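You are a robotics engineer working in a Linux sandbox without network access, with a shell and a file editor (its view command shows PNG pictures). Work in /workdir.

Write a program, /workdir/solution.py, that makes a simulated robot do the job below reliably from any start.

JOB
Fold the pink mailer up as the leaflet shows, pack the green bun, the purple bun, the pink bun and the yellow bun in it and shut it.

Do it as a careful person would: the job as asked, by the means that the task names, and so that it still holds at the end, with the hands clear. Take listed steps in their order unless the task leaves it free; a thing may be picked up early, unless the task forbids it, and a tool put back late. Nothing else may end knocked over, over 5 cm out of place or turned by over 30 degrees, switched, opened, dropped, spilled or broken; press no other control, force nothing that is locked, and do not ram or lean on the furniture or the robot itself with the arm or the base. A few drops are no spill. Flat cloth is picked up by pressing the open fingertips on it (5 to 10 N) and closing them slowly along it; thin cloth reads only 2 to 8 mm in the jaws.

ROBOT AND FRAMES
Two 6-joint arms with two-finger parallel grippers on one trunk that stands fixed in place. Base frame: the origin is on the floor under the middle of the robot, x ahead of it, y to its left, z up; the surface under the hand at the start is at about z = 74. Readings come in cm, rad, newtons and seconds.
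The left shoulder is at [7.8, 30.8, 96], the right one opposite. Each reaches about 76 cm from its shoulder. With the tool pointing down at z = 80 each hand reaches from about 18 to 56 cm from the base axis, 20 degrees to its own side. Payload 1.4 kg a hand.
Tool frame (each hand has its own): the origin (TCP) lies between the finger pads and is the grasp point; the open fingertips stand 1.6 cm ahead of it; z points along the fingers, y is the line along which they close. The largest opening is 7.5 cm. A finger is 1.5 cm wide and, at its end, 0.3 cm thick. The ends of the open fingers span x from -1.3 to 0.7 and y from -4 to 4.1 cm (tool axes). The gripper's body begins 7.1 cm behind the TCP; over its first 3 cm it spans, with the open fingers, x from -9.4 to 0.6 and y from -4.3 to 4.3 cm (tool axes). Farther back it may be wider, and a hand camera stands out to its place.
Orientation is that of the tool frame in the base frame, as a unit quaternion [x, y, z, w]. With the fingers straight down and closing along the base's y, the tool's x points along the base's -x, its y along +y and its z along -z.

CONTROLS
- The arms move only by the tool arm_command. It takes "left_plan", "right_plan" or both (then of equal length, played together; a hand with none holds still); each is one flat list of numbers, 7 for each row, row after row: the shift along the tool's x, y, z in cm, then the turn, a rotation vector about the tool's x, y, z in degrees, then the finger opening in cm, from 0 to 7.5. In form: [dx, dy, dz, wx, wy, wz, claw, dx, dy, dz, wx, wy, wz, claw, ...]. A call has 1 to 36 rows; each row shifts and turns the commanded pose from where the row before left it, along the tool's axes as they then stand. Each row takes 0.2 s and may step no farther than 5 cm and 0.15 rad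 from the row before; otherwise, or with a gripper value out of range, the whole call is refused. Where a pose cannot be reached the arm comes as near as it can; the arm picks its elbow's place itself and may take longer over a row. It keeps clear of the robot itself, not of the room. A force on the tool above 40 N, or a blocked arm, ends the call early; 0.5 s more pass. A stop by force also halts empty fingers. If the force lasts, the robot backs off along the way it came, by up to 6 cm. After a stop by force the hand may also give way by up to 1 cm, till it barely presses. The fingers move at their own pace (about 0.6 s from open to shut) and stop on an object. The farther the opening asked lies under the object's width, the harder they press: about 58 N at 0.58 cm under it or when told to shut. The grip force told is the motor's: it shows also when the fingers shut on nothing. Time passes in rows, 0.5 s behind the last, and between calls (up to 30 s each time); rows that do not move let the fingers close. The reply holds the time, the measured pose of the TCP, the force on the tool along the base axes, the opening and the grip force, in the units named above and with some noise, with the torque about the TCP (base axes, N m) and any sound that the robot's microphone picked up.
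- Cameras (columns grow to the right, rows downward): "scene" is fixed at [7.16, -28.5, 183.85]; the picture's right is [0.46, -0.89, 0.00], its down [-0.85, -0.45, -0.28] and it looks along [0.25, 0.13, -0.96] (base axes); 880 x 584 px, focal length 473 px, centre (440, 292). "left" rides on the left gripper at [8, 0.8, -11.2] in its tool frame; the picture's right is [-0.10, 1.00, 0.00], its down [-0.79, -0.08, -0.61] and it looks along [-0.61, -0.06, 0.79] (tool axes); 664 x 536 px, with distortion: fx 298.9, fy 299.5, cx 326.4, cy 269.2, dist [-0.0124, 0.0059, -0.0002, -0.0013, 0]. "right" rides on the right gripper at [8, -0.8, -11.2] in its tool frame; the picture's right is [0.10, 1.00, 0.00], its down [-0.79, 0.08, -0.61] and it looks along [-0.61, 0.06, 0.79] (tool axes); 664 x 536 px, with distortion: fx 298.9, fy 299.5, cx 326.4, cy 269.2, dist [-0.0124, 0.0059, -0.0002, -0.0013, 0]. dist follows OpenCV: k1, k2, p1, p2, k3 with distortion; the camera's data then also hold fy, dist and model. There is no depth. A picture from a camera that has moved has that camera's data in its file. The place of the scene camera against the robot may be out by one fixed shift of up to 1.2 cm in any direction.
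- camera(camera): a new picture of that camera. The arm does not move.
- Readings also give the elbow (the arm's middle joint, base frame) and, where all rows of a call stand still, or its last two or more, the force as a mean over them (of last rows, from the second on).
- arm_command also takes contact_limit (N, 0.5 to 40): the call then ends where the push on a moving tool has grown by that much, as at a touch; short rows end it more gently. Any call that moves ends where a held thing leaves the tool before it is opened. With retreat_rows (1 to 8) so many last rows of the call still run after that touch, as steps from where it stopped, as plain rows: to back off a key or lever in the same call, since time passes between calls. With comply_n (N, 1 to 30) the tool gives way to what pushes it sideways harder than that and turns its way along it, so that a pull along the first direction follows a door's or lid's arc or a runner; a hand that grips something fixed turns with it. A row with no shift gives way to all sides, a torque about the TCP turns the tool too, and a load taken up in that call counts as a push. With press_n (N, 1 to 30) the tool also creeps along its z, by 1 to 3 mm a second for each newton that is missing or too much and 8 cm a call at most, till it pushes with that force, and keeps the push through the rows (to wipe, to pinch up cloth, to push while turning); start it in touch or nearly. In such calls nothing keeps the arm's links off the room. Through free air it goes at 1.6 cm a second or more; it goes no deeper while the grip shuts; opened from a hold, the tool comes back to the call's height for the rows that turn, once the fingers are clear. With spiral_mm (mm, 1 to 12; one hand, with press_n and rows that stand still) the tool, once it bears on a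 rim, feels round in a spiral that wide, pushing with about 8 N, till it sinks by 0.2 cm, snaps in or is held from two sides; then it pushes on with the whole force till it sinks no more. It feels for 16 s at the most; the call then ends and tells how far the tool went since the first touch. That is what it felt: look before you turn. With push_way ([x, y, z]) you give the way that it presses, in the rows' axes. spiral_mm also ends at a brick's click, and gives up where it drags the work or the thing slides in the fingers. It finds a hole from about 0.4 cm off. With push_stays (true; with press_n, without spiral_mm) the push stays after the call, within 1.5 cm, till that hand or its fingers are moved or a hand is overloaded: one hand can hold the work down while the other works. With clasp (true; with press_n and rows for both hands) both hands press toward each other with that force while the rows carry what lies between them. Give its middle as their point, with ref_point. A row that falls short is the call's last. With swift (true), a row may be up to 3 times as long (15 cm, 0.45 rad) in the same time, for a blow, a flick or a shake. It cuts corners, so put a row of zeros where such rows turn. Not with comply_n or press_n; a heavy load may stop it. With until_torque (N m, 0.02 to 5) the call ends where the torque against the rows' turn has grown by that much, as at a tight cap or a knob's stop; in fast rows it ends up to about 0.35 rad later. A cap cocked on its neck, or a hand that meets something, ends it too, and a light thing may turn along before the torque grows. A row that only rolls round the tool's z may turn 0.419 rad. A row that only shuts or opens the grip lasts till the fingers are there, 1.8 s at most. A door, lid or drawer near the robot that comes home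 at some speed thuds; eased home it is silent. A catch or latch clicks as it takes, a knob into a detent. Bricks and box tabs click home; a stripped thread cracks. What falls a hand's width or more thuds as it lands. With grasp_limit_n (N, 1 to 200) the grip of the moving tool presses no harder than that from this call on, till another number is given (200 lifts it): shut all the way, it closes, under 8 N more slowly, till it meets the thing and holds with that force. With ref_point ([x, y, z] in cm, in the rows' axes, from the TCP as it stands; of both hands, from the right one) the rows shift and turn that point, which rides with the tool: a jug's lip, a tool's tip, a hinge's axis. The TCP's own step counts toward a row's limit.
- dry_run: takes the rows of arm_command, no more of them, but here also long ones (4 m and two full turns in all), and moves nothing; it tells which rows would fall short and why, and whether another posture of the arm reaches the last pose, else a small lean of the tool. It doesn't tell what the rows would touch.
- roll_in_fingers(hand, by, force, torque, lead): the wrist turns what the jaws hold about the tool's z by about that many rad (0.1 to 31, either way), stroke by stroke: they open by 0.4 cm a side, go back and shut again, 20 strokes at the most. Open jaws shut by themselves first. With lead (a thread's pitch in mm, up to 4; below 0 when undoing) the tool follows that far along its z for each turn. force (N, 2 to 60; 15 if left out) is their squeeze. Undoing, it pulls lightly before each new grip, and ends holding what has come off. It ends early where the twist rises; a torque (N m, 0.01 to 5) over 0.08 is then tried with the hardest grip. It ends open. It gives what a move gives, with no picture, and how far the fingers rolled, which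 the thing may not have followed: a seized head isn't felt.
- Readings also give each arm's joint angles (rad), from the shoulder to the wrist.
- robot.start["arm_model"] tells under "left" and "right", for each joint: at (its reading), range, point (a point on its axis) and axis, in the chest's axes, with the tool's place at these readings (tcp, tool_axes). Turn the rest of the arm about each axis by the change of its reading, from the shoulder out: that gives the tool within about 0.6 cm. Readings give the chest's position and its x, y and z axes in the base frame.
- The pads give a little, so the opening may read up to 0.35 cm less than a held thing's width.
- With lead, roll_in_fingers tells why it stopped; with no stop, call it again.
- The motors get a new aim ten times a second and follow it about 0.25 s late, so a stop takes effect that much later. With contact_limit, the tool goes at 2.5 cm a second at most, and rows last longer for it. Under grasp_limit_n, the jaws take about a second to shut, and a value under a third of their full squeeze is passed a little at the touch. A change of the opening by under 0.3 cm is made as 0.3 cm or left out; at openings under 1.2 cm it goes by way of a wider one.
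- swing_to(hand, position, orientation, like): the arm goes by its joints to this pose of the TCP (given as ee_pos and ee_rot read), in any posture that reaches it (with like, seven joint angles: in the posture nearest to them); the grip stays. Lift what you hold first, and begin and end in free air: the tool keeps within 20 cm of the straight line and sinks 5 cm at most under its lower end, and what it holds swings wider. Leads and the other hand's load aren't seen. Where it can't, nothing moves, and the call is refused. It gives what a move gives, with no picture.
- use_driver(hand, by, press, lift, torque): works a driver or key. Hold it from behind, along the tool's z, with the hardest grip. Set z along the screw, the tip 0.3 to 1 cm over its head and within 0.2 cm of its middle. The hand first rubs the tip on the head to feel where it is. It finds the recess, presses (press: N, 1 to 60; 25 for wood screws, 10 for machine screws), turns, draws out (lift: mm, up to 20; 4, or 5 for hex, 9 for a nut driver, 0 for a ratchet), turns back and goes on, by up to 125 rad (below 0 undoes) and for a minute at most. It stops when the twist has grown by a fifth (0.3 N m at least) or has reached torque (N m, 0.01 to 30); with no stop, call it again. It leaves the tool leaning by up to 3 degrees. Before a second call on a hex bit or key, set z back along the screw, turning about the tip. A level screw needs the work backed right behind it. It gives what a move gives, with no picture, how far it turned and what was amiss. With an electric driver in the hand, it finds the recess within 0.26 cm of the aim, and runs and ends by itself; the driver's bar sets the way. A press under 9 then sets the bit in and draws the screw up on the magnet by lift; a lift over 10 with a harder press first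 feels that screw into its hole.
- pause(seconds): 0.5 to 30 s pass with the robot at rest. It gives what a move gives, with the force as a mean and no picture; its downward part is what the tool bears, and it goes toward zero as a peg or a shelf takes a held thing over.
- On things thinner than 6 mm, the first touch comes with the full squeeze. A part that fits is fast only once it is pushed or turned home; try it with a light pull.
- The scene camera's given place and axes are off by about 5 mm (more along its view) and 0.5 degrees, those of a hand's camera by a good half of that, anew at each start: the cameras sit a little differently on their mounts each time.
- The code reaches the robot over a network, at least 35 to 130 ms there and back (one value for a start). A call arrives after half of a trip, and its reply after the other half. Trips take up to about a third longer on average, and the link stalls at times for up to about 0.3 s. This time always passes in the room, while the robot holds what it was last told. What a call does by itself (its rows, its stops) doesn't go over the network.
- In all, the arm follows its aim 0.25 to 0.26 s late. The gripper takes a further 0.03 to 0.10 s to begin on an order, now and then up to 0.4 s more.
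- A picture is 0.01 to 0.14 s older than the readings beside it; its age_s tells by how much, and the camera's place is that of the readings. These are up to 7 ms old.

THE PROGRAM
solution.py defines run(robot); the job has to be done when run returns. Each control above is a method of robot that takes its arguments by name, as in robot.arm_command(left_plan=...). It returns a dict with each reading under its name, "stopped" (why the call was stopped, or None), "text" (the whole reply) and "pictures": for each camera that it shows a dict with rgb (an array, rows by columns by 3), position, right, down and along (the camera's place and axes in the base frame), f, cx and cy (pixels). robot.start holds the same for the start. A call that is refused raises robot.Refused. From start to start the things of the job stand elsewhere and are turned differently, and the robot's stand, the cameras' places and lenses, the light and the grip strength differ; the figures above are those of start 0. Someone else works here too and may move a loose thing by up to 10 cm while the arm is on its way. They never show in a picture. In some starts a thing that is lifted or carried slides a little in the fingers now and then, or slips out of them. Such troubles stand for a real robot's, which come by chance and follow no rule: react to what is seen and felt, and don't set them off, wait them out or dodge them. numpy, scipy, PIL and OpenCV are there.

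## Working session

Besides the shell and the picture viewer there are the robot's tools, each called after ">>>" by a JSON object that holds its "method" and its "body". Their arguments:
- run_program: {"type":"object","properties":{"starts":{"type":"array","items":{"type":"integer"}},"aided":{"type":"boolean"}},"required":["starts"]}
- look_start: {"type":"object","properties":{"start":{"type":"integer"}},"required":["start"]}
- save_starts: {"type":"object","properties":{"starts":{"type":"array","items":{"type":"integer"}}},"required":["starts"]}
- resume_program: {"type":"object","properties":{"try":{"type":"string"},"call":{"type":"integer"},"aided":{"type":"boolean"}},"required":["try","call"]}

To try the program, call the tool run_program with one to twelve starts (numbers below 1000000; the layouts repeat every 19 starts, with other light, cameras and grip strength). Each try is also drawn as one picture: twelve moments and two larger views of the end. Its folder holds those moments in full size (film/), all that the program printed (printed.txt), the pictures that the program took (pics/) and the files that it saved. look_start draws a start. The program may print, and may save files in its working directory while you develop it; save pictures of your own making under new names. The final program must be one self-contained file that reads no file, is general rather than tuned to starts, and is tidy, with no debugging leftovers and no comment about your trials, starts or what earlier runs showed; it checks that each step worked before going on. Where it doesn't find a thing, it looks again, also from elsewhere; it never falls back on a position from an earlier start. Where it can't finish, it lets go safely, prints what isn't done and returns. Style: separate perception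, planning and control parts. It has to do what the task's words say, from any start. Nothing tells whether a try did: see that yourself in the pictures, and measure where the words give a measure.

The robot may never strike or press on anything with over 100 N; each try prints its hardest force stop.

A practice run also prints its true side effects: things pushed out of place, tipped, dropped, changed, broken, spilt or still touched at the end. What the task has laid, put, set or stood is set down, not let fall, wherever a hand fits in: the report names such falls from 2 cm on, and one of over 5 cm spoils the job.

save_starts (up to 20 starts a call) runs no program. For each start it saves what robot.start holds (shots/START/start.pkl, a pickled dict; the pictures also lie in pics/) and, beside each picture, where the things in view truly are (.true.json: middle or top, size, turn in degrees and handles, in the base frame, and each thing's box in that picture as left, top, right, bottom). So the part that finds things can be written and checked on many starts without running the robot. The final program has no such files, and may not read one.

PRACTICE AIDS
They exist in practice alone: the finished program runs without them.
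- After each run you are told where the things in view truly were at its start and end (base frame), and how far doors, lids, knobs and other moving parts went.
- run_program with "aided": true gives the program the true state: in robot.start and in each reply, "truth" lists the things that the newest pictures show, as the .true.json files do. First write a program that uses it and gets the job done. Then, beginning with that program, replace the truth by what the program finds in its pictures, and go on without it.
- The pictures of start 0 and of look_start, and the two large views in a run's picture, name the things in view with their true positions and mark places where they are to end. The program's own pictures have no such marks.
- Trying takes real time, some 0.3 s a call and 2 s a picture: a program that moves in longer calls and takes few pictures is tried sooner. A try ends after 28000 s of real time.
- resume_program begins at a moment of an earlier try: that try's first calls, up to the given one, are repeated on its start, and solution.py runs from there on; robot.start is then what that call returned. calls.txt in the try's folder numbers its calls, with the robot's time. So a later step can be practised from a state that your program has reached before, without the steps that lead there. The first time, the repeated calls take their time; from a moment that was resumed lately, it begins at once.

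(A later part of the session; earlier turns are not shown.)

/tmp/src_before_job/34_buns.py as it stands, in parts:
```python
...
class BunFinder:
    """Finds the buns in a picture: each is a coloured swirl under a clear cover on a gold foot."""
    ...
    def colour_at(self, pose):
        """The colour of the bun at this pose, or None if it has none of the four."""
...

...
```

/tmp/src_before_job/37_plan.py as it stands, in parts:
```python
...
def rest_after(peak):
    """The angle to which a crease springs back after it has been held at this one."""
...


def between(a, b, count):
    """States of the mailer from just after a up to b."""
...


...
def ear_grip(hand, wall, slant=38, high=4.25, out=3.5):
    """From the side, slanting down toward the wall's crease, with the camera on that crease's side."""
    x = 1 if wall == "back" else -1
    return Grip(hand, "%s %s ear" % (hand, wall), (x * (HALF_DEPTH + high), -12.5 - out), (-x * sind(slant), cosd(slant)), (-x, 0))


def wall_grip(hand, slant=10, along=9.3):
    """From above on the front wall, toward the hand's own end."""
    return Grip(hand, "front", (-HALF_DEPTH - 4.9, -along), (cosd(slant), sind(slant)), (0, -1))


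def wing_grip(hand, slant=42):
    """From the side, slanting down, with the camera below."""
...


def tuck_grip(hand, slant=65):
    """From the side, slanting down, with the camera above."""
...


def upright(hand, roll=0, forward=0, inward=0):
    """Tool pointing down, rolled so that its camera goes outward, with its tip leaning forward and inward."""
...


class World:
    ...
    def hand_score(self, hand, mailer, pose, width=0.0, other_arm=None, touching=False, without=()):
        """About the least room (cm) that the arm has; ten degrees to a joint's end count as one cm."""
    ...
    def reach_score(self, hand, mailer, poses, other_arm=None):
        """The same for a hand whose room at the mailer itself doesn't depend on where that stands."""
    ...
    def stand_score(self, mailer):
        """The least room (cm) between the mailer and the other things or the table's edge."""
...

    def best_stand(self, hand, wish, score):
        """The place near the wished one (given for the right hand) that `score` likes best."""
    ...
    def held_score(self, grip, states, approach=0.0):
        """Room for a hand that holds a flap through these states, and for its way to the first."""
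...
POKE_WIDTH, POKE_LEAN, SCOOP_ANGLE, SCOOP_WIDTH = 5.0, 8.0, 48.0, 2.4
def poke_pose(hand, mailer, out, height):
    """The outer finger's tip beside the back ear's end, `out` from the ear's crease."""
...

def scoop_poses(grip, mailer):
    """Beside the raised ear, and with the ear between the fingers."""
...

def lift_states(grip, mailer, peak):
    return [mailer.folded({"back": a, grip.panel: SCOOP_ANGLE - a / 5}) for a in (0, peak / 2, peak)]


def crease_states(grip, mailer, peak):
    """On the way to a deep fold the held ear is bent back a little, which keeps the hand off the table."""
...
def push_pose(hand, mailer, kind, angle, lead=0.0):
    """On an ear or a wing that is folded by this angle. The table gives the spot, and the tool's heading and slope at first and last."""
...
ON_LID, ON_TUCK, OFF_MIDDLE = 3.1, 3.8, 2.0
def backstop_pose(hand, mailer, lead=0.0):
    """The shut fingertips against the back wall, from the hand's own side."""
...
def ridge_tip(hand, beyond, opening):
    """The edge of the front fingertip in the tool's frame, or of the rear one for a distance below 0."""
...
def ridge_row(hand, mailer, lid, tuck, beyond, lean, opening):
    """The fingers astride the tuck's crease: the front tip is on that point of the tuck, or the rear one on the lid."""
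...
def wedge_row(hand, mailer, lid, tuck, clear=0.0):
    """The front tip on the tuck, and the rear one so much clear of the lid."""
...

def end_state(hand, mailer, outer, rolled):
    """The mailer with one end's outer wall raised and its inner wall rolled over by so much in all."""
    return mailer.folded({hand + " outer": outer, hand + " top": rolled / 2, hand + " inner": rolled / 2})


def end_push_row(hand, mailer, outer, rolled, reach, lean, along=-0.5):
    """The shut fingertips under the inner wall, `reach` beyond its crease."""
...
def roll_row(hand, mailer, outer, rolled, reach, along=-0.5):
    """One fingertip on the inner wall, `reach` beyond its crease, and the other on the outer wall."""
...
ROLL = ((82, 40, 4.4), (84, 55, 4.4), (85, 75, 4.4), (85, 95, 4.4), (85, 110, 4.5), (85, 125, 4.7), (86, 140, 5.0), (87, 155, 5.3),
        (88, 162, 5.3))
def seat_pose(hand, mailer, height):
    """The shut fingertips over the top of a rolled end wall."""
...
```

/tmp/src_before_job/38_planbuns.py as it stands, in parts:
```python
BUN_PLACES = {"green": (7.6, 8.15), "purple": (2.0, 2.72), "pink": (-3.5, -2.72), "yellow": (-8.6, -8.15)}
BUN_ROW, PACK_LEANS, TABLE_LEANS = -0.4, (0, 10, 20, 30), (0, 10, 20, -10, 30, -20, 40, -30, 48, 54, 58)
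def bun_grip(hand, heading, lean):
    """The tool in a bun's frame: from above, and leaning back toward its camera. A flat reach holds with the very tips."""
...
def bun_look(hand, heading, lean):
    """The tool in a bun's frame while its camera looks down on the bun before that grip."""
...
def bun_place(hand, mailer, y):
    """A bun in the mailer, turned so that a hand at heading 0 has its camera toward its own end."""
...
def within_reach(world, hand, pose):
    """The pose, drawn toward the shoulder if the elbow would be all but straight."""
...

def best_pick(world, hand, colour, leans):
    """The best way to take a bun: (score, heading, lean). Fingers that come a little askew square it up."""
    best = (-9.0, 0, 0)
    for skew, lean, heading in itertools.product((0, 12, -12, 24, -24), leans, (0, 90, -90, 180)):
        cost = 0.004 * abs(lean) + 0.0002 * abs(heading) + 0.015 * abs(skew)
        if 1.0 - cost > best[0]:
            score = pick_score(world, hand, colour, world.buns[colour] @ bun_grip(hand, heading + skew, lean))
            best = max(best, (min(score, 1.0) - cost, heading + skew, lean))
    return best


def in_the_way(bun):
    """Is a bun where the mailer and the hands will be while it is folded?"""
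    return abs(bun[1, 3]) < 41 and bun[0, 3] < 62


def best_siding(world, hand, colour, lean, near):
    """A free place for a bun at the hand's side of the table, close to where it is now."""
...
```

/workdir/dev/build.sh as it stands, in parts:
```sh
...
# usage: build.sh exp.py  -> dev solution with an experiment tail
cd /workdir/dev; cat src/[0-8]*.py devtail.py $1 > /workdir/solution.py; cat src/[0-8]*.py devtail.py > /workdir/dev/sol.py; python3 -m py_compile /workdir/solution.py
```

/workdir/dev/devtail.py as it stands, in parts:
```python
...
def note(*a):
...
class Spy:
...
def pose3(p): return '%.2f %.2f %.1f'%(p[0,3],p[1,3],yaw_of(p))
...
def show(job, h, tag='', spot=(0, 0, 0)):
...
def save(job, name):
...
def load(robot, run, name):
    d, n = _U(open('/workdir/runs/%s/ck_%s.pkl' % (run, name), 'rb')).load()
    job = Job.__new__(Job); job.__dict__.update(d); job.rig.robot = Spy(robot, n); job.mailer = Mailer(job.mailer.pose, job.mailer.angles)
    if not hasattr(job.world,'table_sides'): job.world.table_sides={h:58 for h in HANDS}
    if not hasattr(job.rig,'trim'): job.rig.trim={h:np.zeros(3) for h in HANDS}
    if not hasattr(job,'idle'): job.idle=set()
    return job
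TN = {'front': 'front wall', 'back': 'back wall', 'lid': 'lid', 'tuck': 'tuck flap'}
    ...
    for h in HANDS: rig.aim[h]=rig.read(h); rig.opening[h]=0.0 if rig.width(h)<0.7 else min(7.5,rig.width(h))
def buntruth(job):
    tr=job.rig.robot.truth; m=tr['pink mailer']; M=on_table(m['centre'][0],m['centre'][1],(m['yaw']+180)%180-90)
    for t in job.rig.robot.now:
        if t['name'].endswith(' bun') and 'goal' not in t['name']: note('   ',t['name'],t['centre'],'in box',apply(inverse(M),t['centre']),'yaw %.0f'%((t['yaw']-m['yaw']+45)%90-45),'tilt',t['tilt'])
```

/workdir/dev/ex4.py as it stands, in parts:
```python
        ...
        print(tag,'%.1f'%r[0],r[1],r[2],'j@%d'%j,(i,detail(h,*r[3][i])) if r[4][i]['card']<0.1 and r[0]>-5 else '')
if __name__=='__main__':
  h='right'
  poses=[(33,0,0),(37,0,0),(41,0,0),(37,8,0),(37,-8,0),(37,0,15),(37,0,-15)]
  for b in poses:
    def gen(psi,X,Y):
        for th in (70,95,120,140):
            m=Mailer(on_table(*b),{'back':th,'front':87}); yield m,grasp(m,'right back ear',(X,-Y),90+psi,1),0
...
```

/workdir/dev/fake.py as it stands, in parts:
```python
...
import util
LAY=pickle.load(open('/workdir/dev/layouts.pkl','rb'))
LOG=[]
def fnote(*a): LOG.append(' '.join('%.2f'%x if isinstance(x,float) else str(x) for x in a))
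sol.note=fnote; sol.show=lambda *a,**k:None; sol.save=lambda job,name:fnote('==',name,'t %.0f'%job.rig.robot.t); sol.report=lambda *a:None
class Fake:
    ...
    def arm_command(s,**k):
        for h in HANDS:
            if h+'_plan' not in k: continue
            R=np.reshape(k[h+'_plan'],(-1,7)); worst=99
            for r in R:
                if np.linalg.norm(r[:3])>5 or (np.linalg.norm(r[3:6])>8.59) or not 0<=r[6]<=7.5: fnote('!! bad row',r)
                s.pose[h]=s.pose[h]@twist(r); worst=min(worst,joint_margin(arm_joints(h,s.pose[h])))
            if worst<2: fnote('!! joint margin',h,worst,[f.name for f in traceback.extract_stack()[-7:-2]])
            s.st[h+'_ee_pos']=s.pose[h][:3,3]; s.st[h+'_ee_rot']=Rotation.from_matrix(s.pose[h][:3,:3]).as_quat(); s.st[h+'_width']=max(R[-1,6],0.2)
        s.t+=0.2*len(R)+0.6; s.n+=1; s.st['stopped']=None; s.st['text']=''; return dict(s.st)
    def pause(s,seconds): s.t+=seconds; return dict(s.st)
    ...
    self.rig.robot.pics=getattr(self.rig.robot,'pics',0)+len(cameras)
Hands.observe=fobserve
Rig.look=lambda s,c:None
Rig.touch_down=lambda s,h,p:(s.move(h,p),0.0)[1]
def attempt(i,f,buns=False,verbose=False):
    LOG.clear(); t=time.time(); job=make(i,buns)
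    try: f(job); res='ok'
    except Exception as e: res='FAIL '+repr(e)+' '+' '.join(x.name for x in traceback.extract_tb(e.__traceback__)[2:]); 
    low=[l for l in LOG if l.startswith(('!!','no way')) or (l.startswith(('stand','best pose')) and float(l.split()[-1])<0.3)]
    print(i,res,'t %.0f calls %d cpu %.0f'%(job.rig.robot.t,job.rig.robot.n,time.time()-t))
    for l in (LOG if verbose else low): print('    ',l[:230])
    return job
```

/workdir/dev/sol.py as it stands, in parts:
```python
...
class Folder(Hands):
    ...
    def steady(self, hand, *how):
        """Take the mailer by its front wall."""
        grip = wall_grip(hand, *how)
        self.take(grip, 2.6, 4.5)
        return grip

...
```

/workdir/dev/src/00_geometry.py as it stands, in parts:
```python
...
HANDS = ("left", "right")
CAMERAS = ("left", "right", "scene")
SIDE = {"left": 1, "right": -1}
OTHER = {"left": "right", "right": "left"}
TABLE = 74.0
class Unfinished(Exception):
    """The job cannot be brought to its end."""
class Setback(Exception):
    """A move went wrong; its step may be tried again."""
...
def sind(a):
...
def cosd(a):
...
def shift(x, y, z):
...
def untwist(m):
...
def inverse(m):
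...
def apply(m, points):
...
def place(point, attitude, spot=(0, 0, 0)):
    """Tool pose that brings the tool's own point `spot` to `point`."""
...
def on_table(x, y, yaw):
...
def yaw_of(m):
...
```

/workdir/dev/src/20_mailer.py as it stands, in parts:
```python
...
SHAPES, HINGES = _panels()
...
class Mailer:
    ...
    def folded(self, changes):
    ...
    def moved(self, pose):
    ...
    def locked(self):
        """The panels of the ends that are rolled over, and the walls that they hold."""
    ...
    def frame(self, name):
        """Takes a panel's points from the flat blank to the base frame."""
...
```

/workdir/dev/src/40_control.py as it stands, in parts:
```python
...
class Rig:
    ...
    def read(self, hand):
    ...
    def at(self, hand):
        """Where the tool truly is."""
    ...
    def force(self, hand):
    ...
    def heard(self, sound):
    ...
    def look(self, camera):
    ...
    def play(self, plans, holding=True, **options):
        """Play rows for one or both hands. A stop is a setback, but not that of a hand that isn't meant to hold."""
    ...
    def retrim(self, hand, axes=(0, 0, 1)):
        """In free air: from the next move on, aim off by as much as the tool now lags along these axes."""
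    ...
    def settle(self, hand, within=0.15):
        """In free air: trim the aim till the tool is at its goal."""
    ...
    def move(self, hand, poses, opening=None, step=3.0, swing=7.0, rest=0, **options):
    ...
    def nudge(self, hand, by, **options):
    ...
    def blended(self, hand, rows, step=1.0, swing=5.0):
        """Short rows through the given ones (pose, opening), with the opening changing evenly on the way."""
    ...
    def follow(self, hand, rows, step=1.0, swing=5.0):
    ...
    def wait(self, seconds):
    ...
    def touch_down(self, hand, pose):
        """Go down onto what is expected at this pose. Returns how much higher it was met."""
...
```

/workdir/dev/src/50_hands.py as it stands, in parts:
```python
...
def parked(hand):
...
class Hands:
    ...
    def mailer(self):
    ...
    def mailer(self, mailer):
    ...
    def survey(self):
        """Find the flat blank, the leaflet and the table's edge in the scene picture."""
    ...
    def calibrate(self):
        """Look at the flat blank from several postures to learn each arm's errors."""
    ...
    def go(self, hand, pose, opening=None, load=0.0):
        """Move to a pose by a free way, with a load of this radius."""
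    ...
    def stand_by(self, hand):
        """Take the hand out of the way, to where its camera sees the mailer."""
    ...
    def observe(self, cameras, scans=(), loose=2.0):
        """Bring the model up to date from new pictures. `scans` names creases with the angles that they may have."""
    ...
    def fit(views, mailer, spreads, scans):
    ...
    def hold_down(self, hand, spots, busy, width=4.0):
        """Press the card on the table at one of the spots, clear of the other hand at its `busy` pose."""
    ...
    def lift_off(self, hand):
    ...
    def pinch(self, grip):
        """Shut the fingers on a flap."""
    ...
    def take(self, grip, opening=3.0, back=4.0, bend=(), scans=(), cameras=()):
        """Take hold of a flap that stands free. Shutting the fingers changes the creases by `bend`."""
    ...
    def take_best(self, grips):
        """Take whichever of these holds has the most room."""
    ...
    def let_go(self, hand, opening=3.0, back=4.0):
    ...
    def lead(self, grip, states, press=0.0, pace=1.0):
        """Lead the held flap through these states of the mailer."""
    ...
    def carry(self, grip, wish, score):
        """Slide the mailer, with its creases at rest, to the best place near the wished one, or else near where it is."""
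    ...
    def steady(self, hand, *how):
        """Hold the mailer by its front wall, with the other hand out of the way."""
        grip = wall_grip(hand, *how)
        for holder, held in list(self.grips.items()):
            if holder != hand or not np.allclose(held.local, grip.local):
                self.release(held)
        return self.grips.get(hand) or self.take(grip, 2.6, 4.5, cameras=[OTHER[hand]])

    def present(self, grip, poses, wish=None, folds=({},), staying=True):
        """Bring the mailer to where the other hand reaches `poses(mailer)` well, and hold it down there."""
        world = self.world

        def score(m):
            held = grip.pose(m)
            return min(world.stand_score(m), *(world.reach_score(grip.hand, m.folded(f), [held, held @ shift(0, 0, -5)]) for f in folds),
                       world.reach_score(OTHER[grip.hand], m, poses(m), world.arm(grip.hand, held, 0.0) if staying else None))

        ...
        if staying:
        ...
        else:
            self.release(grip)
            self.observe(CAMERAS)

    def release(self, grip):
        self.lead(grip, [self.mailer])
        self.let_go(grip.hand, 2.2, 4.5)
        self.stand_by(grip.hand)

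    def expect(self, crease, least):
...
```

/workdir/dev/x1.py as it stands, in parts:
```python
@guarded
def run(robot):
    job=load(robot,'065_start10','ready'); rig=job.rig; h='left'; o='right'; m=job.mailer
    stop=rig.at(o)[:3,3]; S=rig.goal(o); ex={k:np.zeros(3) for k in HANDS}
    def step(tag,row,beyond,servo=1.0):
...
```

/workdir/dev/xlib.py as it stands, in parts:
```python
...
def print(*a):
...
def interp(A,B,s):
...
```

```bash
cd /workdir/dev; python3 - <<'EOF'
def sub(path, old, new, count=1):
    s=open(path).read(); assert old in s, (path, old); open(path,'w').write(s.replace(old,new,count))
sub('src/50_hands.py','self.take(grip, 2.6, 4.5, cameras=[OTHER[hand]])','self.take(grip, 2.6, 4.5)')
sub('src/37_plan.py','''def wall_grip(''','''def scoop_grip(hand):
    """On a back ear that has only just left the table."""
    return ear_grip(hand, "back", 20, 3.25, 3.2)


def wall_grip(''')
sub('src/37_plan.py','''def lift_states(''','''def scoop_score(world, grip):
    poses = (poke_pose(grip.hand, world.mailer, 5.5, 0), *scoop_poses(grip, world.mailer))
    room = min(world.hand_score(grip.hand, world.mailer, pose, POKE_WIDTH, touching=True) for pose in poses)
    return room + 0.01 * SIDE[grip.hand] * yaw_of(world.mailer.pose)


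def lift_states(''')
EOF
cat > src/60_fold.py <<'EOF'
class WallFolder(Hands):
    """Raises the front and back walls and folds their ears in."""
    LIFT, PEAK = 72.0, 138.0
    REST = {"back": 78.0, "front": 82.0}

    def draw_blank(self):
        """Slide the flat blank under the fingertips to the middle of the table."""
        here = self.mailer.pose
        hand = "left" if here[1, 3] > 0 else "right"
        self.hold_down(hand, [(2, 0)], parked(OTHER[hand]), 7.0)
        stand = self.world.best_stand("right", (34, 0, 0), lambda pose: self.world.stand_score(self.mailer.moved(pose)))
        self.rig.move(hand, stand @ inverse(here) @ self.rig.goal(hand), step=1.2, swing=3)
        self.mailer = self.mailer.moved(stand)
        self.lift_off(hand)
        self.stand_by(hand)
        self.observe(CAMERAS)

    def poke(self, hand):
        """Rub the back ear's edge up with one pad, till the ear stays off the table."""
        rig, ear, reach = self.rig, hand + " back ear", 4.75
        self.go(hand, poke_pose(hand, self.mailer, reach + 0.8, 2.5), POKE_WIDTH)
        self.observe([hand])
        table = rig.touch_down(hand, poke_pose(hand, self.mailer, reach + 0.8, 0.0))
        show(self, hand, "table %.2f" % table)  # DEV
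        path = [(reach + 0.8, -0.1), (reach - 1.3, -0.1), (reach - 1.3, -0.1)]
        path += [(reach * cosd(a) - 1.3, reach * sind(a)) for a in (3, 6, 10, 15, 20, 25, 30, 35, 40, 42, 42, 42)]
        rig.move(hand, [poke_pose(hand, self.mailer, out, table + up) for out, up in path], step=0.6)
        show(self, hand, "poked")  # DEV
        rig.move(hand, poke_pose(hand, self.mailer, reach + 1.5, 4.0), step=1.5)
        self.observe([hand], [(ear, np.arange(0, 40, 2.0))])
        self.expect(ear, 7)

    def lift_back_wall(self):
        """Raise the back wall and the lid by an ear. Returns the grip, which goes on holding it."""
        rig, world = self.rig, self.world
        if max(scoop_score(world, scoop_grip(h)) for h in HANDS) < 0.3:
            self.draw_blank()
        grip = max(map(scoop_grip, HANDS), key=lambda grip: scoop_score(world, grip))
        note("scoop", grip.hand, scoop_score(world, grip))  # DEV
        hand, helper = grip.hand, OTHER[grip.hand]
        self.hold_down(helper, [(7.9, y * SIDE[helper]) for y in (7, 3)], poke_pose(hand, self.mailer, 3, 0))
        self.poke(hand)
        beside, around = scoop_poses(grip, self.mailer)
        self.go(hand, shift(0, 0, 2) @ beside, SCOOP_WIDTH)
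        rig.move(hand, [beside, around], step=1.2)
        self.pinch(grip)
        self.mailer = self.mailer.folded({grip.panel: SCOOP_ANGLE})
        self.lift_off(helper)
        self.stand_by(helper)
        self.carry(grip, None, lambda m: world.held_score(grip, lift_states(grip, m, self.LIFT)))
        self.lead(grip, lift_states(grip, self.mailer, self.LIFT), press=0.1)
        rig.wait(5)
        self.lead(grip, [self.mailer.folded({"back": rest_after(self.LIFT), grip.panel: 35})])
        return grip

    def change_hands(self, first):
        """Pass the back wall to the other hand, whose ear is still flat. Returns its grip."""
        world, second = self.world, ear_grip(OTHER[first.hand], "back")

        def score(m):
            raised = m.folded({"back": 58})
            return min(world.held_score(first, [m, raised]),
                       world.held_score(second, [raised] + between(raised, m.folded({"back": 120}), 3), 4.0))

        self.carry(first, (35, -6, 8), score)
        self.lead(first, [self.mailer.folded({"back": 60})], press=0.1)
        self.take(second, scans=[("back", np.arange(45, 66, 3.0))])
        self.let_go(first.hand)
        self.mailer = self.mailer.folded({first.panel: min(24, self.mailer.angles[first.panel])})
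        self.stand_by(first.hand)
        return second

    def crease(self, grip, wish):
        """Hold a wall bent well past upright, and ease it back to where it rests."""
        wall = HINGES[grip.panel][0]
        self.lead(grip, [self.mailer.folded({wall: 75})], press=0.1)
        self.carry(grip, wish, lambda m: self.world.held_score(grip, [m] + crease_states(grip, m, self.PEAK + 4)))
        states = crease_states(grip, self.mailer, self.PEAK + 4)
        self.lead(grip, states, press=0.15)
        self.rig.look(OTHER[grip.hand])  # DEV
        show(self, grip.hand, "peak")  # DEV
        self.rig.wait(8)
        self.lead(grip, states[-2:0:-1] + [self.mailer.folded({wall: self.REST[wall], grip.panel: 0})])

    def take_front_wall(self, back_grip):
        """One hand tips the front off the table, and the other takes the front wall by its ear."""
        world, grip = self.world, ear_grip(OTHER[back_grip.hand], "front", 40)

        def tipped(m):
            return m.folded({"base": 24, "back": m.angles["back"] - 9})

        def score(m):
            held = tipped(m).folded({"base": 20, "front": 14})
            return min(world.held_score(back_grip, [tipped(m), m], 4.0),
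                       world.held_score(grip, [held, m.folded({"front": 55}), m.folded({"front": 106})], 4.0))

        self.carry(back_grip, (36, -8, -22), score)
        rest = self.mailer.angles["back"]
        self.lead(back_grip, [tipped(self.mailer)], press=0.05)
        self.take(grip, bend=[("base", -4), ("front", 14)], scans=[("base", np.arange(14, 30, 2.0))], cameras=["scene"])
        self.let_go(back_grip.hand)
        self.stand_by(back_grip.hand)
        self.lead(grip, [self.mailer.folded({"base": 0, "front": 55, "back": rest - 2})])
        return grip

    def raise_walls(self):
        angles, grip = self.mailer.angles, None
        if angles["back"] < 64:
            first = self.lift_back_wall() if angles["back"] < 25 else self.take_best(map(scoop_grip, HANDS))
            grip = self.change_hands(first)
            self.crease(grip, (37, 0, 0))
            save(self, "back")  # DEV
        if angles["front"] < 70:
            if angles["front"] < 35:
                grip = self.take_front_wall(grip or self.take_best([ear_grip(h, "back") for h in HANDS]))
            else:
                self.release_all()
                grip = self.take_best([ear_grip(h, "front", 40) for h in HANDS])
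            self.crease(grip, (36, 8, 10))
        if grip:
            self.carry(grip, (38, 0, 0), lambda m: self.world.held_score(grip, [m], 4.0))
            self.let_go(grip.hand)
            self.stand_by(grip.hand)
            self.observe(CAMERAS, [("back", np.arange(50, 100, 3.0)), ("front", np.arange(50, 100, 3.0))])
        self.expect("back", 64)
        self.expect("front", 70)

    def push_flap(self, grip, kind, wish, peak=152):
        """Push an ear or a wing round with the shut fingertips. Both arms yield to its spring, so the aim is led on as they do."""
        rig, hand = self.rig, OTHER[grip.hand]
        flap = hand + " " + kind
        stops = ((-20, 4), (-20, 0), (62, 5), (peak, 0))
        self.present(grip, lambda m: [push_pose(hand, m, kind, a) @ shift(0, 0, -back) for a, back in stops], wish)
        self.go(hand, push_pose(hand, self.mailer, kind, self.mailer.angles[flap] - 20) @ shift(0, 0, -4), 0.0)
        self.observe([hand])
        first, held, extra = self.mailer.angles[flap] - 20, rig.at(grip.hand), np.zeros(3)
        rig.follow(hand, [(push_pose(hand, self.mailer, kind, first) @ shift(0, 0, -back), 0.0) for back in (4, 0)])
        for angle in [*np.linspace(first, peak, int((peak - first) / 18) + 2)[1:], peak]:
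            axes = self.mailer.folded({flap: angle}).frame(flap)[:3, :3]
            goal = push_pose(hand, self.mailer, kind, angle, np.interp(angle, (0, 50, 110, peak), (0, 0.7, 0.7, 0.4)))
            rig.follow(hand, [(shift(*axes @ extra) @ goal, 0.0)])
            yielded = (rig.at(grip.hand) @ inverse(held) @ goal - goal)[:3, 3] * (1, 1, 0)
            extra += axes.T @ (goal[:3, 3] + yielded - rig.at(hand)[:3, 3])
            extra *= min(1.0, 3.5 / np.linalg.norm(extra))
        rig.look(hand)  # DEV
        show(self, hand, "push %.0f extra %s yield %s" % (angle, extra, yielded))  # DEV
        rig.wait(5)
        rows = [(push_pose(hand, self.mailer, kind, a), 0.0) for a in np.linspace(peak, 62, 9)]
        rig.follow(hand, rows + [(rows[-1][0] @ shift(0, 0, -5), 0.0)], step=1.5, swing=7)
        self.mailer = self.mailer.folded({flap: rest_after(peak)})
        self.stand_by(hand)
        self.observe([hand], [(flap, np.arange(10, 112, 3.0))])

    def fold_ear(self, side, wall):
        ear = "%s %s ear" % (side, wall)
        if self.mailer.angles[ear] < 72:
            self.push_flap(self.steady(OTHER[side]), wall + " ear", (37, 0, 0))
        self.expect(ear, 72)


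class EndFolder(Hands):
    """Raises the end walls and rolls them over the ears."""

    def raise_end(self, hand):
        """Tip the mailer so that this hand gets under its end flap, and push that flap upright."""
        rig, outer = self.rig, hand + " outer"
        if self.mailer.angles[outer] > 25:
            return
        grip = self.steady(OTHER[hand])
        self.present(grip, lambda m: [end_push_row(hand, m, 4, 0, 4.4, 60, -3.0)[0] @ shift(0, 0, -4),
                                      end_push_row(hand, m, 80, 30, 4.4, 60)[0]], (39, 0, 0))
        flat = self.mailer
        self.lead(grip, [flat.folded({"base": 18})])
        under = end_push_row(hand, flat, 4, 0, 4.4, 60, -3.0)[0]
        self.go(hand, under @ shift(0, 0, -4), 0.0)
        self.observe([hand], [("base", np.arange(10, 24, 2.0))])
        rig.move(hand, under, step=1.5)
        rig.follow(hand, [end_push_row(hand, flat, 18, 4, 4.4, 60, -3.0)])
        self.lead(grip, [flat], press=0.3)
        show(self, hand, "under")  # DEV
        rig.follow(hand, [end_push_row(hand, flat, a, a / 3, 4.4, 60, -3.0 + a / 32) for a in (30, 45, 60, 80)])
        rows = [end_push_row(hand, flat, a, a / 4, 4.4, 60) for a in (60, 38)]
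        rig.follow(hand, rows + [(rows[-1][0] @ shift(0, 0, -4), 0.0)], step=1.5)
        self.mailer = end_state(hand, flat, 42, 10)
        self.stand_by(hand)
        self.observe([hand], [(outer, np.arange(0, 62, 3.0))])
        self.expect(outer, 25)

    def straighten(self, holder):
        """Pull the back wall upright by the lid's wing."""
        grip = wing_grip(OTHER[holder.hand])
        self.present(holder, lambda m: [grip.pose(m) @ shift(0, 0, -4), grip.pose(m.folded({"back": 92}))])
        self.take(grip)
        self.lead(grip, [self.mailer.folded({"back": 92, "lid": 3, grip.panel: 5})])
        self.rig.wait(3)
        self.lead(grip, [self.mailer.folded({"back": 85, "lid": 0, grip.panel: 2})])
        self.let_go(grip.hand)
        self.stand_by(grip.hand)
        self.observe([grip.hand], [("back", np.arange(66, 93, 2.0))])

    def roll_end(self, hand):
        """Push the end flap up, and roll its inner wall over between the fingers till the tab stands at its slot."""
        rig = self.rig
        outer = self.mailer.angles[hand + " outer"] - 8
        self.go(hand, end_push_row(hand, self.mailer, outer, 10, 4.4, 60)[0] @ shift(0, 0, -3), 0.0)
        self.observe([hand])
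        rig.follow(hand, [end_push_row(hand, self.mailer, a, a / 3, 4.4, 60) for a in np.linspace(outer, 78, 4)])
        rig.follow(hand, [roll_row(hand, self.mailer, *a) for a in ROLL], step=0.7)
        rig.look(hand)  # DEV
        show(self, hand, "rolled w %.2f" % rig.width(hand))  # DEV
        rig.move(hand, roll_row(hand, self.mailer, 90, 180, 4.9)[0], 0.0, step=0.2, rest=5, holding=False, grasp_limit_n=35)
        rig.look(hand)  # DEV
        show(self, hand, "squeezed w %.2f" % rig.width(hand))  # DEV
        if not 0.6 < rig.width(hand) < 1.15:
            raise Setback("the inner wall did not come home")

    def drag_tab_home(self, hand, opening):
        """Slide the fingers down the doubled wall, which draws its tab into the slot. Returns whether it clicked."""
        rig, clicked = self.rig, False
        top = shift(0, 0, 1.4) @ roll_row(hand, self.mailer, 90, 180, 4.9)[0]
        rig.play({hand: [(rig.goal(hand), 1.7)] * 2 + rig.rows(hand, top, 1.7, rest=1) + [(top, opening)] * 4}, holding=False, grasp_limit_n=200)
        free = rig.force(hand)[2]
        for depth in np.arange(0.6, 2.5, 0.3):
            rig.move(hand, shift(0, 0, -depth) @ top, step=0.25, rest=1, holding=False)
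            show(self, hand, "drag %.1f w %.2f g %.0f" % (depth, rig.width(hand), rig.state[hand + "_grasp_force"]))  # DEV
            clicked = rig.heard("click")
            if clicked or rig.force(hand)[2] > min(33, free + 31):
                break
        return clicked

    def press_top(self, hand):
        """Press on the rolled wall's top. Returns whether it clicked."""
        rig = self.rig
        self.let_go(hand, 2.2, 7)
        rig.move(hand, seat_pose(hand, self.mailer, 7.8), 0.0, rest=2, holding=False)
        rig.settle(hand)
        rig.move(hand, seat_pose(hand, self.mailer, 5.9), step=0.5, rest=1)
        clicked = rig.heard("click")
        rig.look(hand)  # DEV
        show(self, hand, "pressed %s" % clicked)  # DEV
        rig.nudge(hand, (0, 0, 3.5))
        return clicked

    def lock_end(self, hand):
        grip = self.steady(OTHER[hand])
        if self.mailer.angles["back"] < 80:
            self.straighten(grip)
        self.present(grip, lambda m: [end_push_row(hand, m, 35, 10, 4.4, 60)[0] @ shift(0, 0, -4),
                                      roll_row(hand, m, 84, 55, 4.4)[0], roll_row(hand, m, 90, 180, 5)[0]], (39, -2, 3))
        self.roll_end(hand)
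        clicked = any(self.drag_tab_home(hand, opening) for opening in (0.9, 0.82, 0.95))
        self.mailer = end_state(hand, self.mailer, 90, 180)
        if not self.press_top(hand) and not clicked:
            raise Setback("the tab of the %s end did not click" % hand)
        self.mailer = self.mailer.folded({name: 89 if name in ("front", "back") else 90 for name in self.mailer.locked()})
        self.stand_by(hand)
        self.observe([hand, "scene"])


EOF
cat > src/75_shut.py <<'EOF'
class Shutter(WallFolder):
    """Folds the lid's flaps and shuts it."""
    LID_HOLD = (25, 5.5)

    def fold_wing(self, side):
        wing = side + " wing"
        if self.mailer.angles[wing] < 83:
            self.push_flap(self.steady(OTHER[side], *self.LID_HOLD), "wing", (34, 0, 6), 153)
        self.expect(wing, 83)

    def fold_tuck(self, hand):
        """With the tray held, take the tuck by its end and crease it."""
        tuck, peak = tuck_grip(hand), 86
        if self.mailer.angles["tuck"] < 32:
            self.present(self.steady(OTHER[hand], *self.LID_HOLD),
                         lambda m: [tuck.pose(m) @ shift(0, 0, -4), tuck.pose(m.folded({"tuck": peak}))],
                         (34, -9, -21), [{"tuck": 12}, {"tuck": 40}])
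            self.take(tuck)
            self.lead(tuck, [self.mailer.folded({"tuck": peak})])
            self.rig.wait(6)
            self.lead(tuck, [self.mailer.folded({"tuck": rest_after(peak - 6)})])
            self.let_go(hand)
            self.stand_by(hand)
            self.observe([hand, "scene"], [("tuck", np.arange(0, 70, 3.0))])
        self.expect("tuck", 32)

    def set_backstop(self, hand):
        rig = self.rig
        self.go(hand, backstop_pose(hand, self.mailer, -1.5), 0.0)
        rig.move(hand, backstop_pose(hand, self.mailer, -0.4), step=1)
        rig.settle(hand)
        rig.move(hand, backstop_pose(hand, self.mailer, 0.1))

    def press_lid(self, hand):
        """Steer the tuck in between the fingers and press the lid down. Both aims are led on as the arms yield."""
        rig, other = self.rig, OTHER[hand]
        rows = closing_rows(hand, self.mailer)
        self.go(hand, shift(0, 0, 1.5) @ rows[0][0], 6.5)
        rig.settle(hand)
        stop, backstop, extra = rig.at(other)[:3, 3], rig.goal(other), {h: np.zeros(3) for h in HANDS}
        for pose, opening, steering in rows:
            rig.play({hand: rig.blended(hand, [(shift(*extra[hand]) @ pose, opening)], step=0.7),
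                      other: rig.rows(other, shift(*extra[other]) @ backstop)}, holding=False)
            yielded = (rig.at(other)[:3, 3] - stop) * (1, 1, 0)
            extra[other] -= yielded
            if steering:
                wanted = apply(pose, ridge_tip(hand, steering, opening)) + yielded * (steering > 0)
                extra[hand] += wanted - apply(rig.at(hand), ridge_tip(hand, steering, rig.width(hand)))
                extra[hand] *= min(1.0, 2.5 / np.linalg.norm(extra[hand]))
            rig.look(hand)  # DEV
            show(self, hand, "lid w %.1f yield %s extra %s" % (rig.width(hand), yielded, extra[hand]))  # DEV
        rig.wait(8)
        rig.nudge(hand, (0, 0, 9), holding=False)

    def shut_lid(self, hand):
        other = OTHER[hand]
        if self.mailer.angles["lid"] < 85:
            self.present(self.steady(other, *self.LID_HOLD), lambda m: [row[0] for row in closing_rows(hand, m)[::4]], (32, 14, 0),
                         staying=False, own_poses=lambda m: [backstop_pose(other, m, lead) for lead in (-1.5, 0)])
            self.set_backstop(other)
            self.press_lid(hand)
            self.rig.move(other, backstop_pose(other, self.mailer, -2.0), step=1)
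            self.mailer = self.mailer.folded({"lid": 90, "tuck": 90})
            self.stand_by(hand)
            self.stand_by(other)
            self.rig.wait(10)
            self.observe(CAMERAS, [("lid", np.arange(30, 95, 3.0))])
        self.expect("lid", 85)


EOF
python3 - <<'EOF'
def sub(path, old, new, count=1):
    s=open(path).read(); assert old in s, (path, old); open(path,'w').write(s.replace(old,new,count))
import os; os.chdir('/workdir/dev')
sub('src/37_plan.py','''def end_state(''','''def closing_rows(hand, mailer):
    """The way that shuts the lid: (pose, opening, the fingertip that steers: 1 for the front one, -1 for the rear one, 0 for none)."""
    rows = [(*ridge_row(hand, mailer, lid, tuck, ON_TUCK, lean, 6.5), 1) for lid, tuck, lean in ((0, 42, 10), (5, 52, 6), (14, 63, 2), (21, 74, -2))]
    rows += [(*wedge_row(hand, mailer, *row), 1) for row in ((25, 82, 1.0), (28, 88, 0.8), (30, 94, 0.5), (32, 100, 0.2), (33, 105, 0))]
    rows += [(*wedge_row(hand, mailer, *row), -1) for row in ((35, 110), (40, 112), (46, 113), (52, 113), (58, 113))]
    return rows + [(*ridge_row(hand, mailer, lid, 0, -ON_LID, lean, opening), -1 * (lid < 85)) for lid, lean, opening in
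                   ((63, 35, 3.7), (68, 32, 3.7), (73, 22, 3.9), (78, 10, 4.2), (84, 4, 4.4), (89, 0, 4.4), (93, 0, 4.4))]


def end_state(''')
sub('src/50_hands.py','''    def present(self, grip, poses, wish=None, folds=({},), staying=True):
        """Bring the mailer to where the other hand reaches `poses(mailer)` well, and hold it down there."""
        world = self.world

        def score(m):
            held = grip.pose(m)
            return min(world.stand_score(m), *(world.reach_score(grip.hand, m.folded(f), [held, held @ shift(0, 0, -5)]) for f in folds),
''','''    def present(self, grip, poses, wish=None, folds=({},), staying=True, own_poses=lambda mailer: []):
        """Bring the mailer to where the other hand reaches `poses(mailer)` well, and hold it down or leave it there."""
        world = self.world

        def score(m):
            held = grip.pose(m)
            own = [held, held @ shift(0, 0, -5)] + own_poses(m)
            return min(world.stand_score(m), *(world.reach_score(grip.hand, m.folded(f), own) for f in folds),
''')
sub('src/50_hands.py','''        grip = wall_grip(hand, *how)
        for holder, held in list(self.grips.items()):
            if holder != hand or not np.allclose(held.local, grip.local):
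                self.release(held)
        return self.grips.get(hand) or self.take(grip, 2.6, 4.5)
''','''        grip = wall_grip(hand, *how)
        if hand in self.grips and np.allclose(self.grips[hand].local, grip.local):
            return self.grips[hand]
        self.release_all()
        return self.take(grip, 2.6, 4.5)
''')
sub('src/50_hands.py','''            self.release(grip)
            self.observe(CAMERAS)

    def release(self, grip):
        self.lead(grip, [self.mailer])
        self.let_go(grip.hand, 2.2, 4.5)
        self.stand_by(grip.hand)
''','''            self.release_all()
            self.observe(CAMERAS)

    def release_all(self):
        for grip in list(self.grips.values()):
            self.lead(grip, [self.mailer])
            self.let_go(grip.hand, 2.2, 4.5)
            self.stand_by(grip.hand)
''')
sub('src/38_planbuns.py','''def in_the_way(bun):''','''def hand_for(thing):
    return "left" if thing[1, 3] > 0 else "right"


def packing_poses(hand, mailer, colour, lean):
    """The tool over the mailer with a bun, low in it, and at the bun's place."""
    enter, spot = (bun_place(hand, mailer, y) @ bun_grip(hand, 0, lean) for y in BUN_PLACES[colour])
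    return [shift(0, 0, 8.2) @ enter, shift(0, 0, 0.8) @ enter, spot]


def lookouts():
    """Hands and their poses for looking over all of the table."""
    for (x, y), hand in itertools.product(((40, 36), (52, 22), (30, 22), (50, 44), (28, 50), (42, 6)), HANDS):
        yield hand, place((x, y * SIDE[hand], TABLE + 27), upright(hand, 0, 40 if x > 35 else 25))


def in_the_way(bun):''')
sub('src/60_fold.py','''        hand = "left" if here[1, 3] > 0 else "right"
''','''        hand = hand_for(here)
''')
EOF
cat > src/70_pack.py <<'EOF'
class Packer(Hands):
    """Moves the buns."""
    SOFT_GRIP = 3.5

    def __init__(self, robot):
        super().__init__(robot)
        self.loads, self.packed = {}, []

    def missing_buns(self):
        return [c for c in BUN_PLACES if c not in (*self.world.buns, *self.packed, *(colour for colour, _ in self.loads.values()))]

    def spot_buns(self, camera):
        found = BunFinder(self.rig.look(camera)).buns()
        note("spotted", camera, {c: pose3(p) + " %.2f" % s for c, (p, s) in found.items()})  # DEV
        self.world.buns.update({colour: found[colour][0] for colour in self.missing_buns() if colour in found})

    def find_buns(self):
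        """Look for the buns whose places aren't known: with the cameras as they stand, then from all over the table."""
        for camera in CAMERAS[::-1]:
            if self.missing_buns():
                self.spot_buns(camera)
        for hand, pose in lookouts():
            if self.missing_buns() and self.world.hand_score(hand, self.mailer, pose, 3.0) > 0.5:
                self.go(hand, pose)
                self.spot_buns(hand)
                if self.missing_buns():
                    self.spot_buns("scene")
                self.stand_by(hand)
        if self.missing_buns():
            raise Setback("the %s bun was not found" % self.missing_buns()[0])

    def sight_bun(self, hand, colour):
        """Correct a bun's place from the hand's camera."""
        finder = BunFinder(self.rig.look(hand))
        guess = self.world.buns.pop(colour)
        pose, score = finder.fit(guess, 3.0)
        note("sight", colour, pose3(pose), "%.2f" % score, finder.colour_at(pose), untwist(inverse(guess) @ pose)[[0, 1, 5]])  # DEV
        if score < 0.45 or finder.colour_at(pose) != colour:
            raise Setback("the %s bun is not where it was" % colour)
        self.world.buns[colour] = pose

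    def pick_bun(self, hand, colour, heading, lean):
        rig, buns, grip = self.rig, self.world.buns, bun_grip(hand, heading, lean)
        self.go(hand, buns[colour] @ bun_look(hand, heading, lean), 7.5)
        self.sight_bun(hand, colour)
        pose = within_reach(self.world, hand, buns[colour] @ grip)
        rig.move(hand, shift(0, 0, 1) @ pose @ shift(0, 0, -5), step=2.5)
        rig.retrim(hand)
        rig.move(hand, pose, step=1.5)
        rig.settle(hand, 0.2)
        rig.look(hand)  # DEV
        rig.move(hand, pose, 0.0, rest=8, grasp_limit_n=self.SOFT_GRIP)
        show(self, hand, "bun w %.2f f %.1f" % (rig.width(hand), rig.state[hand + "_grasp_force"]))  # DEV
        buntruth(self, colour)  # DEV
        del buns[colour]
        self.loads[hand] = colour, lean
        rig.move(hand, shift(0, 0, 2.5) @ pose @ shift(0, 0, -max(lean - 30, 0) / 25), step=1.0, rest=2)
        self.check_load(hand)

    def check_load(self, hand):
        if not 3.8 < self.rig.width(hand) < 5.3:
            raise Setback("the %s bun is not in the hand" % self.loads.pop(hand)[0])

    def set_bun_down(self, hand, pose, spare):
        """Lower the held bun till the tool is at this pose, open the fingers by so much and draw back."""
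        rig = self.rig
        rig.move(hand, shift(0, 0, 0.6) @ pose, step=1.0)
        rig.settle(hand)
        rig.move(hand, shift(0, 0, -0.2) @ pose, step=0.4)
        rig.look(hand)  # DEV
        show(self, hand, "set w %.2f" % rig.width(hand))  # DEV
        self.check_load(hand)
        rig.move(hand, rig.goal(hand), rig.width(hand) + spare, rest=3, holding=False)
        del self.loads[hand]
        rig.move(hand, pose @ shift(0, 0, -7), step=1.5, holding=False)

    def put_aside(self, hand):
        """Set the held bun down at the side of the table."""
        self.check_load(hand)
        colour, lean = self.loads[hand]
        spot = best_siding(self.world, hand, colour, lean, self.rig.at(hand))
        pose = spot @ bun_grip(hand, 0, lean)
        self.go(hand, shift(0, 0, 2.5) @ pose, load=3.4)
        self.set_bun_down(hand, pose, 2.5)
        self.world.buns[colour] = spot
        self.rig.look(hand)  # DEV
        buntruth(self, colour)  # DEV

    def clear_table(self):
        """Set aside the buns that are in the way of the folding, or too far off to be packed from where they are."""
        world = self.world
        self.find_buns()
        waiting = [colour for colour, bun in world.buns.items() if in_the_way(bun) or best_pick(world, colour, PACK_LEANS)[0] < 0.5]
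        while waiting:
            (score, heading, lean), colour = max((best_pick(world, colour, TABLE_LEANS), colour) for colour in waiting)
            note("pick", colour, score, heading, lean)  # DEV
            hand = hand_for(world.buns[colour])
            self.pick_bun(hand, colour, heading, lean)
            self.put_aside(hand)
            self.go(hand, parked(hand))
            waiting.remove(colour)

    def pack(self, colour):
        rig, world = self.rig, self.world
        self.find_buns()
        if colour in self.packed:
            return
        hand = hand_for(world.buns[colour])
        score, heading, lean = best_pick(world, colour, PACK_LEANS)
        if score < 0:
            self.pick_bun(hand, colour, *best_pick(world, colour, TABLE_LEANS)[1:])
            self.put_aside(hand)
            score, heading, lean = best_pick(world, colour, PACK_LEANS)
        note("pick", colour, score, heading, lean)  # DEV
        if world.reach_score(hand, self.mailer, packing_poses(hand, self.mailer, colour, lean)) < 1.0 or self.grips:
            self.present(self.steady(OTHER[hand]), lambda m: packing_poses(hand, m, colour, lean), (33, -8, 35), staying=False)
        self.pick_bun(hand, colour, heading, lean)
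        over, low, there = packing_poses(hand, self.mailer, colour, lean)
        self.go(hand, over, load=3.4)
        rig.settle(hand)
        rig.look(hand)  # DEV
        self.check_load(hand)
        rig.move(hand, low, step=1.0)
        self.set_bun_down(hand, there, 0.9)
        self.packed.append(colour)
        self.stand_by(hand)
        self.observe([hand])
        buntruth(self, colour)  # DEV


EOF
sed -i 's/^def best_pick(world, hand, colour, leans):/def best_pick(world, colour, leans):/; s/^    best = (-9.0, 0, 0)$/    hand, best = hand_for(world.buns[colour]), (-9.0, 0, 0)/' src/38_planbuns.py
cat > src/80_job.py <<'EOF'
class Job(Packer, Shutter, EndFolder):
    TRIES = 4

    def prepare(self):
        self.survey()
        self.calibrate()

    def steps(self):
        """What is to be done, the method that does it with its arguments, and the creases that it works on."""
        ears = ["%s %s ear" % (side, wall) for side in HANDS for wall in ("back", "front")]
        yield "find the mailer", self.prepare, (), None
        yield "clear the table", self.clear_table, (), []
        yield "raise the front and back walls", self.raise_walls, (), ["back", "front"] + ears
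        for ear in ears:
            yield "fold the %s in" % ear, self.fold_ear, ear.split()[:2], [ear, "back", "front"]
        for side in HANDS[::-1]:
            yield "raise the %s end" % side, self.raise_end, [side], [side + " outer"]
        for side in HANDS:
            yield "lock the %s end" % side, self.lock_end, [side], [side + " outer", side + " top", side + " inner"]
        for colour in BUN_PLACES:
            yield "pack the %s bun" % colour, self.pack, [colour], []
        for side in HANDS[::-1]:
            yield "fold the %s wing" % side, self.fold_wing, [side], [side + " wing"]
        yield "fold the tuck", self.fold_tuck, ["left"], ["tuck"]
        yield "shut the lid", self.shut_lid, ["left"], ["lid", "tuck"]

    def hands_off(self):
        """Set down or let go of whatever the hands hold, and draw them back a little."""
        for hand in HANDS:
            if hand in self.loads and 3.8 < self.rig.width(hand) < 5.3:
                self.put_aside(hand)
            elif hand not in self.idle:
                self.loads.pop(hand, None)
                width = self.rig.width(hand)
                self.let_go(hand, width + 1.5 * (width > 0.08))

    def recover(self, creases):
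        """Take the hands out of the way and find out how things stand."""
        self.hands_off()
        if creases is not None:
            self.mailer = self.mailer.folded({"base": 0})
            scans = [(name, np.arange(0, 105, 4.0)) for name in creases if name not in self.mailer.locked()]
            self.observe(["scene", *self.idle], scans)
            for hand in HANDS:
                self.stand_by(hand)
            self.observe(CAMERAS, scans)

    def persist(self, what, method, arguments, creases):
        for attempt in range(self.TRIES):
            try:
                note("##", what, attempt)  # DEV
                if attempt:
                    self.recover(creases)
                method(*arguments)
                save(self, what.replace("the ", "").replace(" ", "_"))  # DEV
                return
            except (Setback, self.rig.robot.Refused) as setback:
                trace()  # DEV
                print("could not %s: %s" % (what, setback))
        raise Unfinished(what)

    def finish(self):
        try:
            self.hands_off()
            for hand in HANDS:
                self.go(hand, parked(hand))
        except (Setback, self.rig.robot.Refused) as setback:
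            print("the hands could not be parked: %s" % setback)

    def run(self, first=0):
        steps = list(self.steps())[first:]
        try:
            while steps:
                self.persist(*steps[0])
                del steps[0]
        except Unfinished:
            print("not done: " + "; ".join(step[0] for step in steps))
        if self.mailer:
            self.finish()


EOF
python3 - <<'EOF'
import os; os.chdir('/workdir/dev')
s=open('devtail.py').read()
s=s[:s.index('def buntruth')]+'''def buntruth(job, colour=''):
    tr=job.rig.robot.truth; m=tr.get('pink mailer')
    if m is None: return
    M=on_table(m['centre'][0],m['centre'][1],(m['yaw']+180)%180-90)
    for t in job.rig.robot.now:
        if t['name'].endswith(colour+' bun') and 'goal' not in t['name']: note('   ',t['name'],t['centre'],'in box',apply(inverse(M),t['centre']),'yaw %.0f'%((t['yaw']-m['yaw']+45)%90-45),'tilt',t['tilt'])
def trace():
    import traceback; e=sys.exc_info()[1]; note('XX',repr(e),' '.join('%s:%d'%(x.name,x.lineno) for x in traceback.extract_tb(e.__traceback__)[1:]))
def step_no(job,what): return [i for i,s in enumerate(job.steps()) if what in s[0]][0]
'''
s=s.replace("    if not hasattr(job,'idle'): job.idle=set()\n","    for k,v in dict(idle=set(),grips={},loads={},packed=[]).items(): job.__dict__.setdefault(k,v)\n")
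open('devtail.py','w').write(s)
s=open('fake.py').read()
s=s.replace("sol.report=lambda *a:None","sol.report=lambda *a:None; sol.buntruth=lambda *a:None")
s=s.replace("s.st[h+'_width']=max(R[-1,6],0.2)","s.st[h+'_width']=max(R[-1,6],{3.5:4.8,35:0.85}.get(k.get('grasp_limit_n'),0.2) if 'grasp_limit_n' in k or R[-1,6]>0 or s.st[h+'_width']!=4.8 else 4.8)")
s=s.replace("s.st['text']=''","s.st['text']='heard: click'")
s=s.replace("Hands.observe=fobserve","Hands.observe=fobserve\nPacker.sight_bun=lambda s,h,c:None")
s=s.replace("low=[l for l in LOG if l.startswith(('!!','no way')) or (l.startswith(('stand','best pose')) and float(l.split()[-1])<0.3)]",
"""low=[]; last=None
    for l in LOG:
        if l.startswith('##'): last=l
        if l.startswith(('!!','no way','XX')) or (l.startswith(('stand','best pose','scoop')) and float(l.split()[-1])<0.3) or (l.startswith(('pick','siding')) and float(l.split()[2])<0.2):
            low+=[(last+' ' if last else '')+l]; last=None""")
s+='''
if __name__=='__main__':
    Job.TRIES=1
    for i in sys.argv[1:]:
        attempt(int(i.rstrip('v')),lambda job:job.run(1),True,i.endswith('v')); sys.stdout.flush()
'''
open('fake.py','w').write(s)
open('x_full.py','w').write('''@guarded
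def run(robot):
    Job(Spy(robot)).run()
''')
EOF
. ./env.sh; ./build.sh x_full.py; time python3 fake.py 10v
```

```text
could not pack the purple bun: no free way for the right hand
not done: pack the purple bun; pack the pink bun; pack the yellow bun; fold the right wing; fold the left wing; fold the tuck; shut the lid
10 ok t 479 calls 250 cpu 19
     ## clear the table 0
     pick purple 0.98 90 0
     siding purple 0.94 44.00 49.00 0.0
     pick yellow 0.90 90 20
     siding yellow 0.87 50.00 -49.00 0.0
     pick green 0.57 -78 58
     siding green 0.68 32.00 49.00 90.0
     == clear_table t 59
     ## raise the front and back walls 0
     scoop right 1.25
     best pose left 2 1.33
     best pose left 0 1.50
     stand [ 41.    1.7 -16. ] [ 41.    1.7 -16. ] 1.24
     stand [35 -6  8] [35. -6.  8.] 1.50
     best pose right 1 1.49
     stand [37  0  0] [37.  0.  0.] 1.50
     == back t 125
     stand [ 36  -8 -22] [ 35.  -8. -22.] 0.96
     best pose left 1 1.49
     stand [36  8 10] [36.  8. 10.] 0.17
     stand [38  0  0] [38.  0.  0.] 1.50
     best pose right 0 1.50
     == raise_front_and_back_walls t 165
     ## fold the left back ear in 0
     stand [37  0  0] [37.  0.  0.] 1.50
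     best pose left 0 1.50
     == fold_left_back_ear_in t 199
     ## fold the left front ear in 0
     stand [37  0  0] [38.  0.  0.] 1.50
     best pose left 0 1.50
     == fold_left_front_ear_in t 228
     ## fold the right back ear in 0
     best pose right 0 1.50
     stand [37  0  0] [37.  0.  0.] 1.50
     best pose right 0 1.50
     == fold_right_back_ear_in t 265
     ## fold the right front ear in 0
     stand [37  0  0] [38.  0.  0.] 1.50
     best pose right 0 1.50
     == fold_right_front_ear_in t 294
     ## raise the right end 0
     stand [39  0  0] [40.  0.  0.] 1.50
     best pose right 0 1.50
     == raise_right_end t 314
     ## raise the left end 0
     best pose left 0 1.50
     stand [39  0  0] [40.  0.  0.] 1.50
     best pose left 0 1.50
     == raise_left_end t 344
     ## lock the left end 0
     stand [40. -0. -0.] [39. -0.  3.] 1.50
     best pose left 0 1.50
     stand [39 -2  3] [39. -2.  3.] 1.50
     best pose left 0 1.50
     == lock_left_end t 392
     ## lock the right end 0
     best pose right 0 1.50
     stand [39 -2  3] [ 33. -10.  -9.] 1.35
     best pose right 0 1.50
     == lock_right_end t 431
     ## pack the green bun 0
     pick green 1.00 0 0
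     best pose left 1 1.48
     stand [33 -8 35] [ 37. -12.  41.] -0.03
     !! joint margin right 1.38 ['pack', 'present', 'carry', 'lead', 'move']
     !! joint margin right 1.38 ['pack', 'present', 'release_all', 'lead', 'move']
     !! joint margin right 0.10 ['persist', 'pack', 'present', 'release_all', 'let_go']
     best pose right 0 1.49
     best pose left 0 1.50
     == pack_green_bun t 475
     ## pack the purple bun 0
     pick purple 1.00 0 0
     no way right 0.10 {'table': np.float64(7.761016332098961), 'stand': np.float64(13.741341048534366), 'hand': np.float64(1.4699999999999964), 'arm': 2.308510489153859, 'other arm': 19.975477854320513} {'table': np.float64(17.2000000
     XX Setback('no free way for the right hand') pack:2193 steady:1787 take:1740 go:1660
real	0m19.272s
user	0m19.283s
sys	0m0.108s
```

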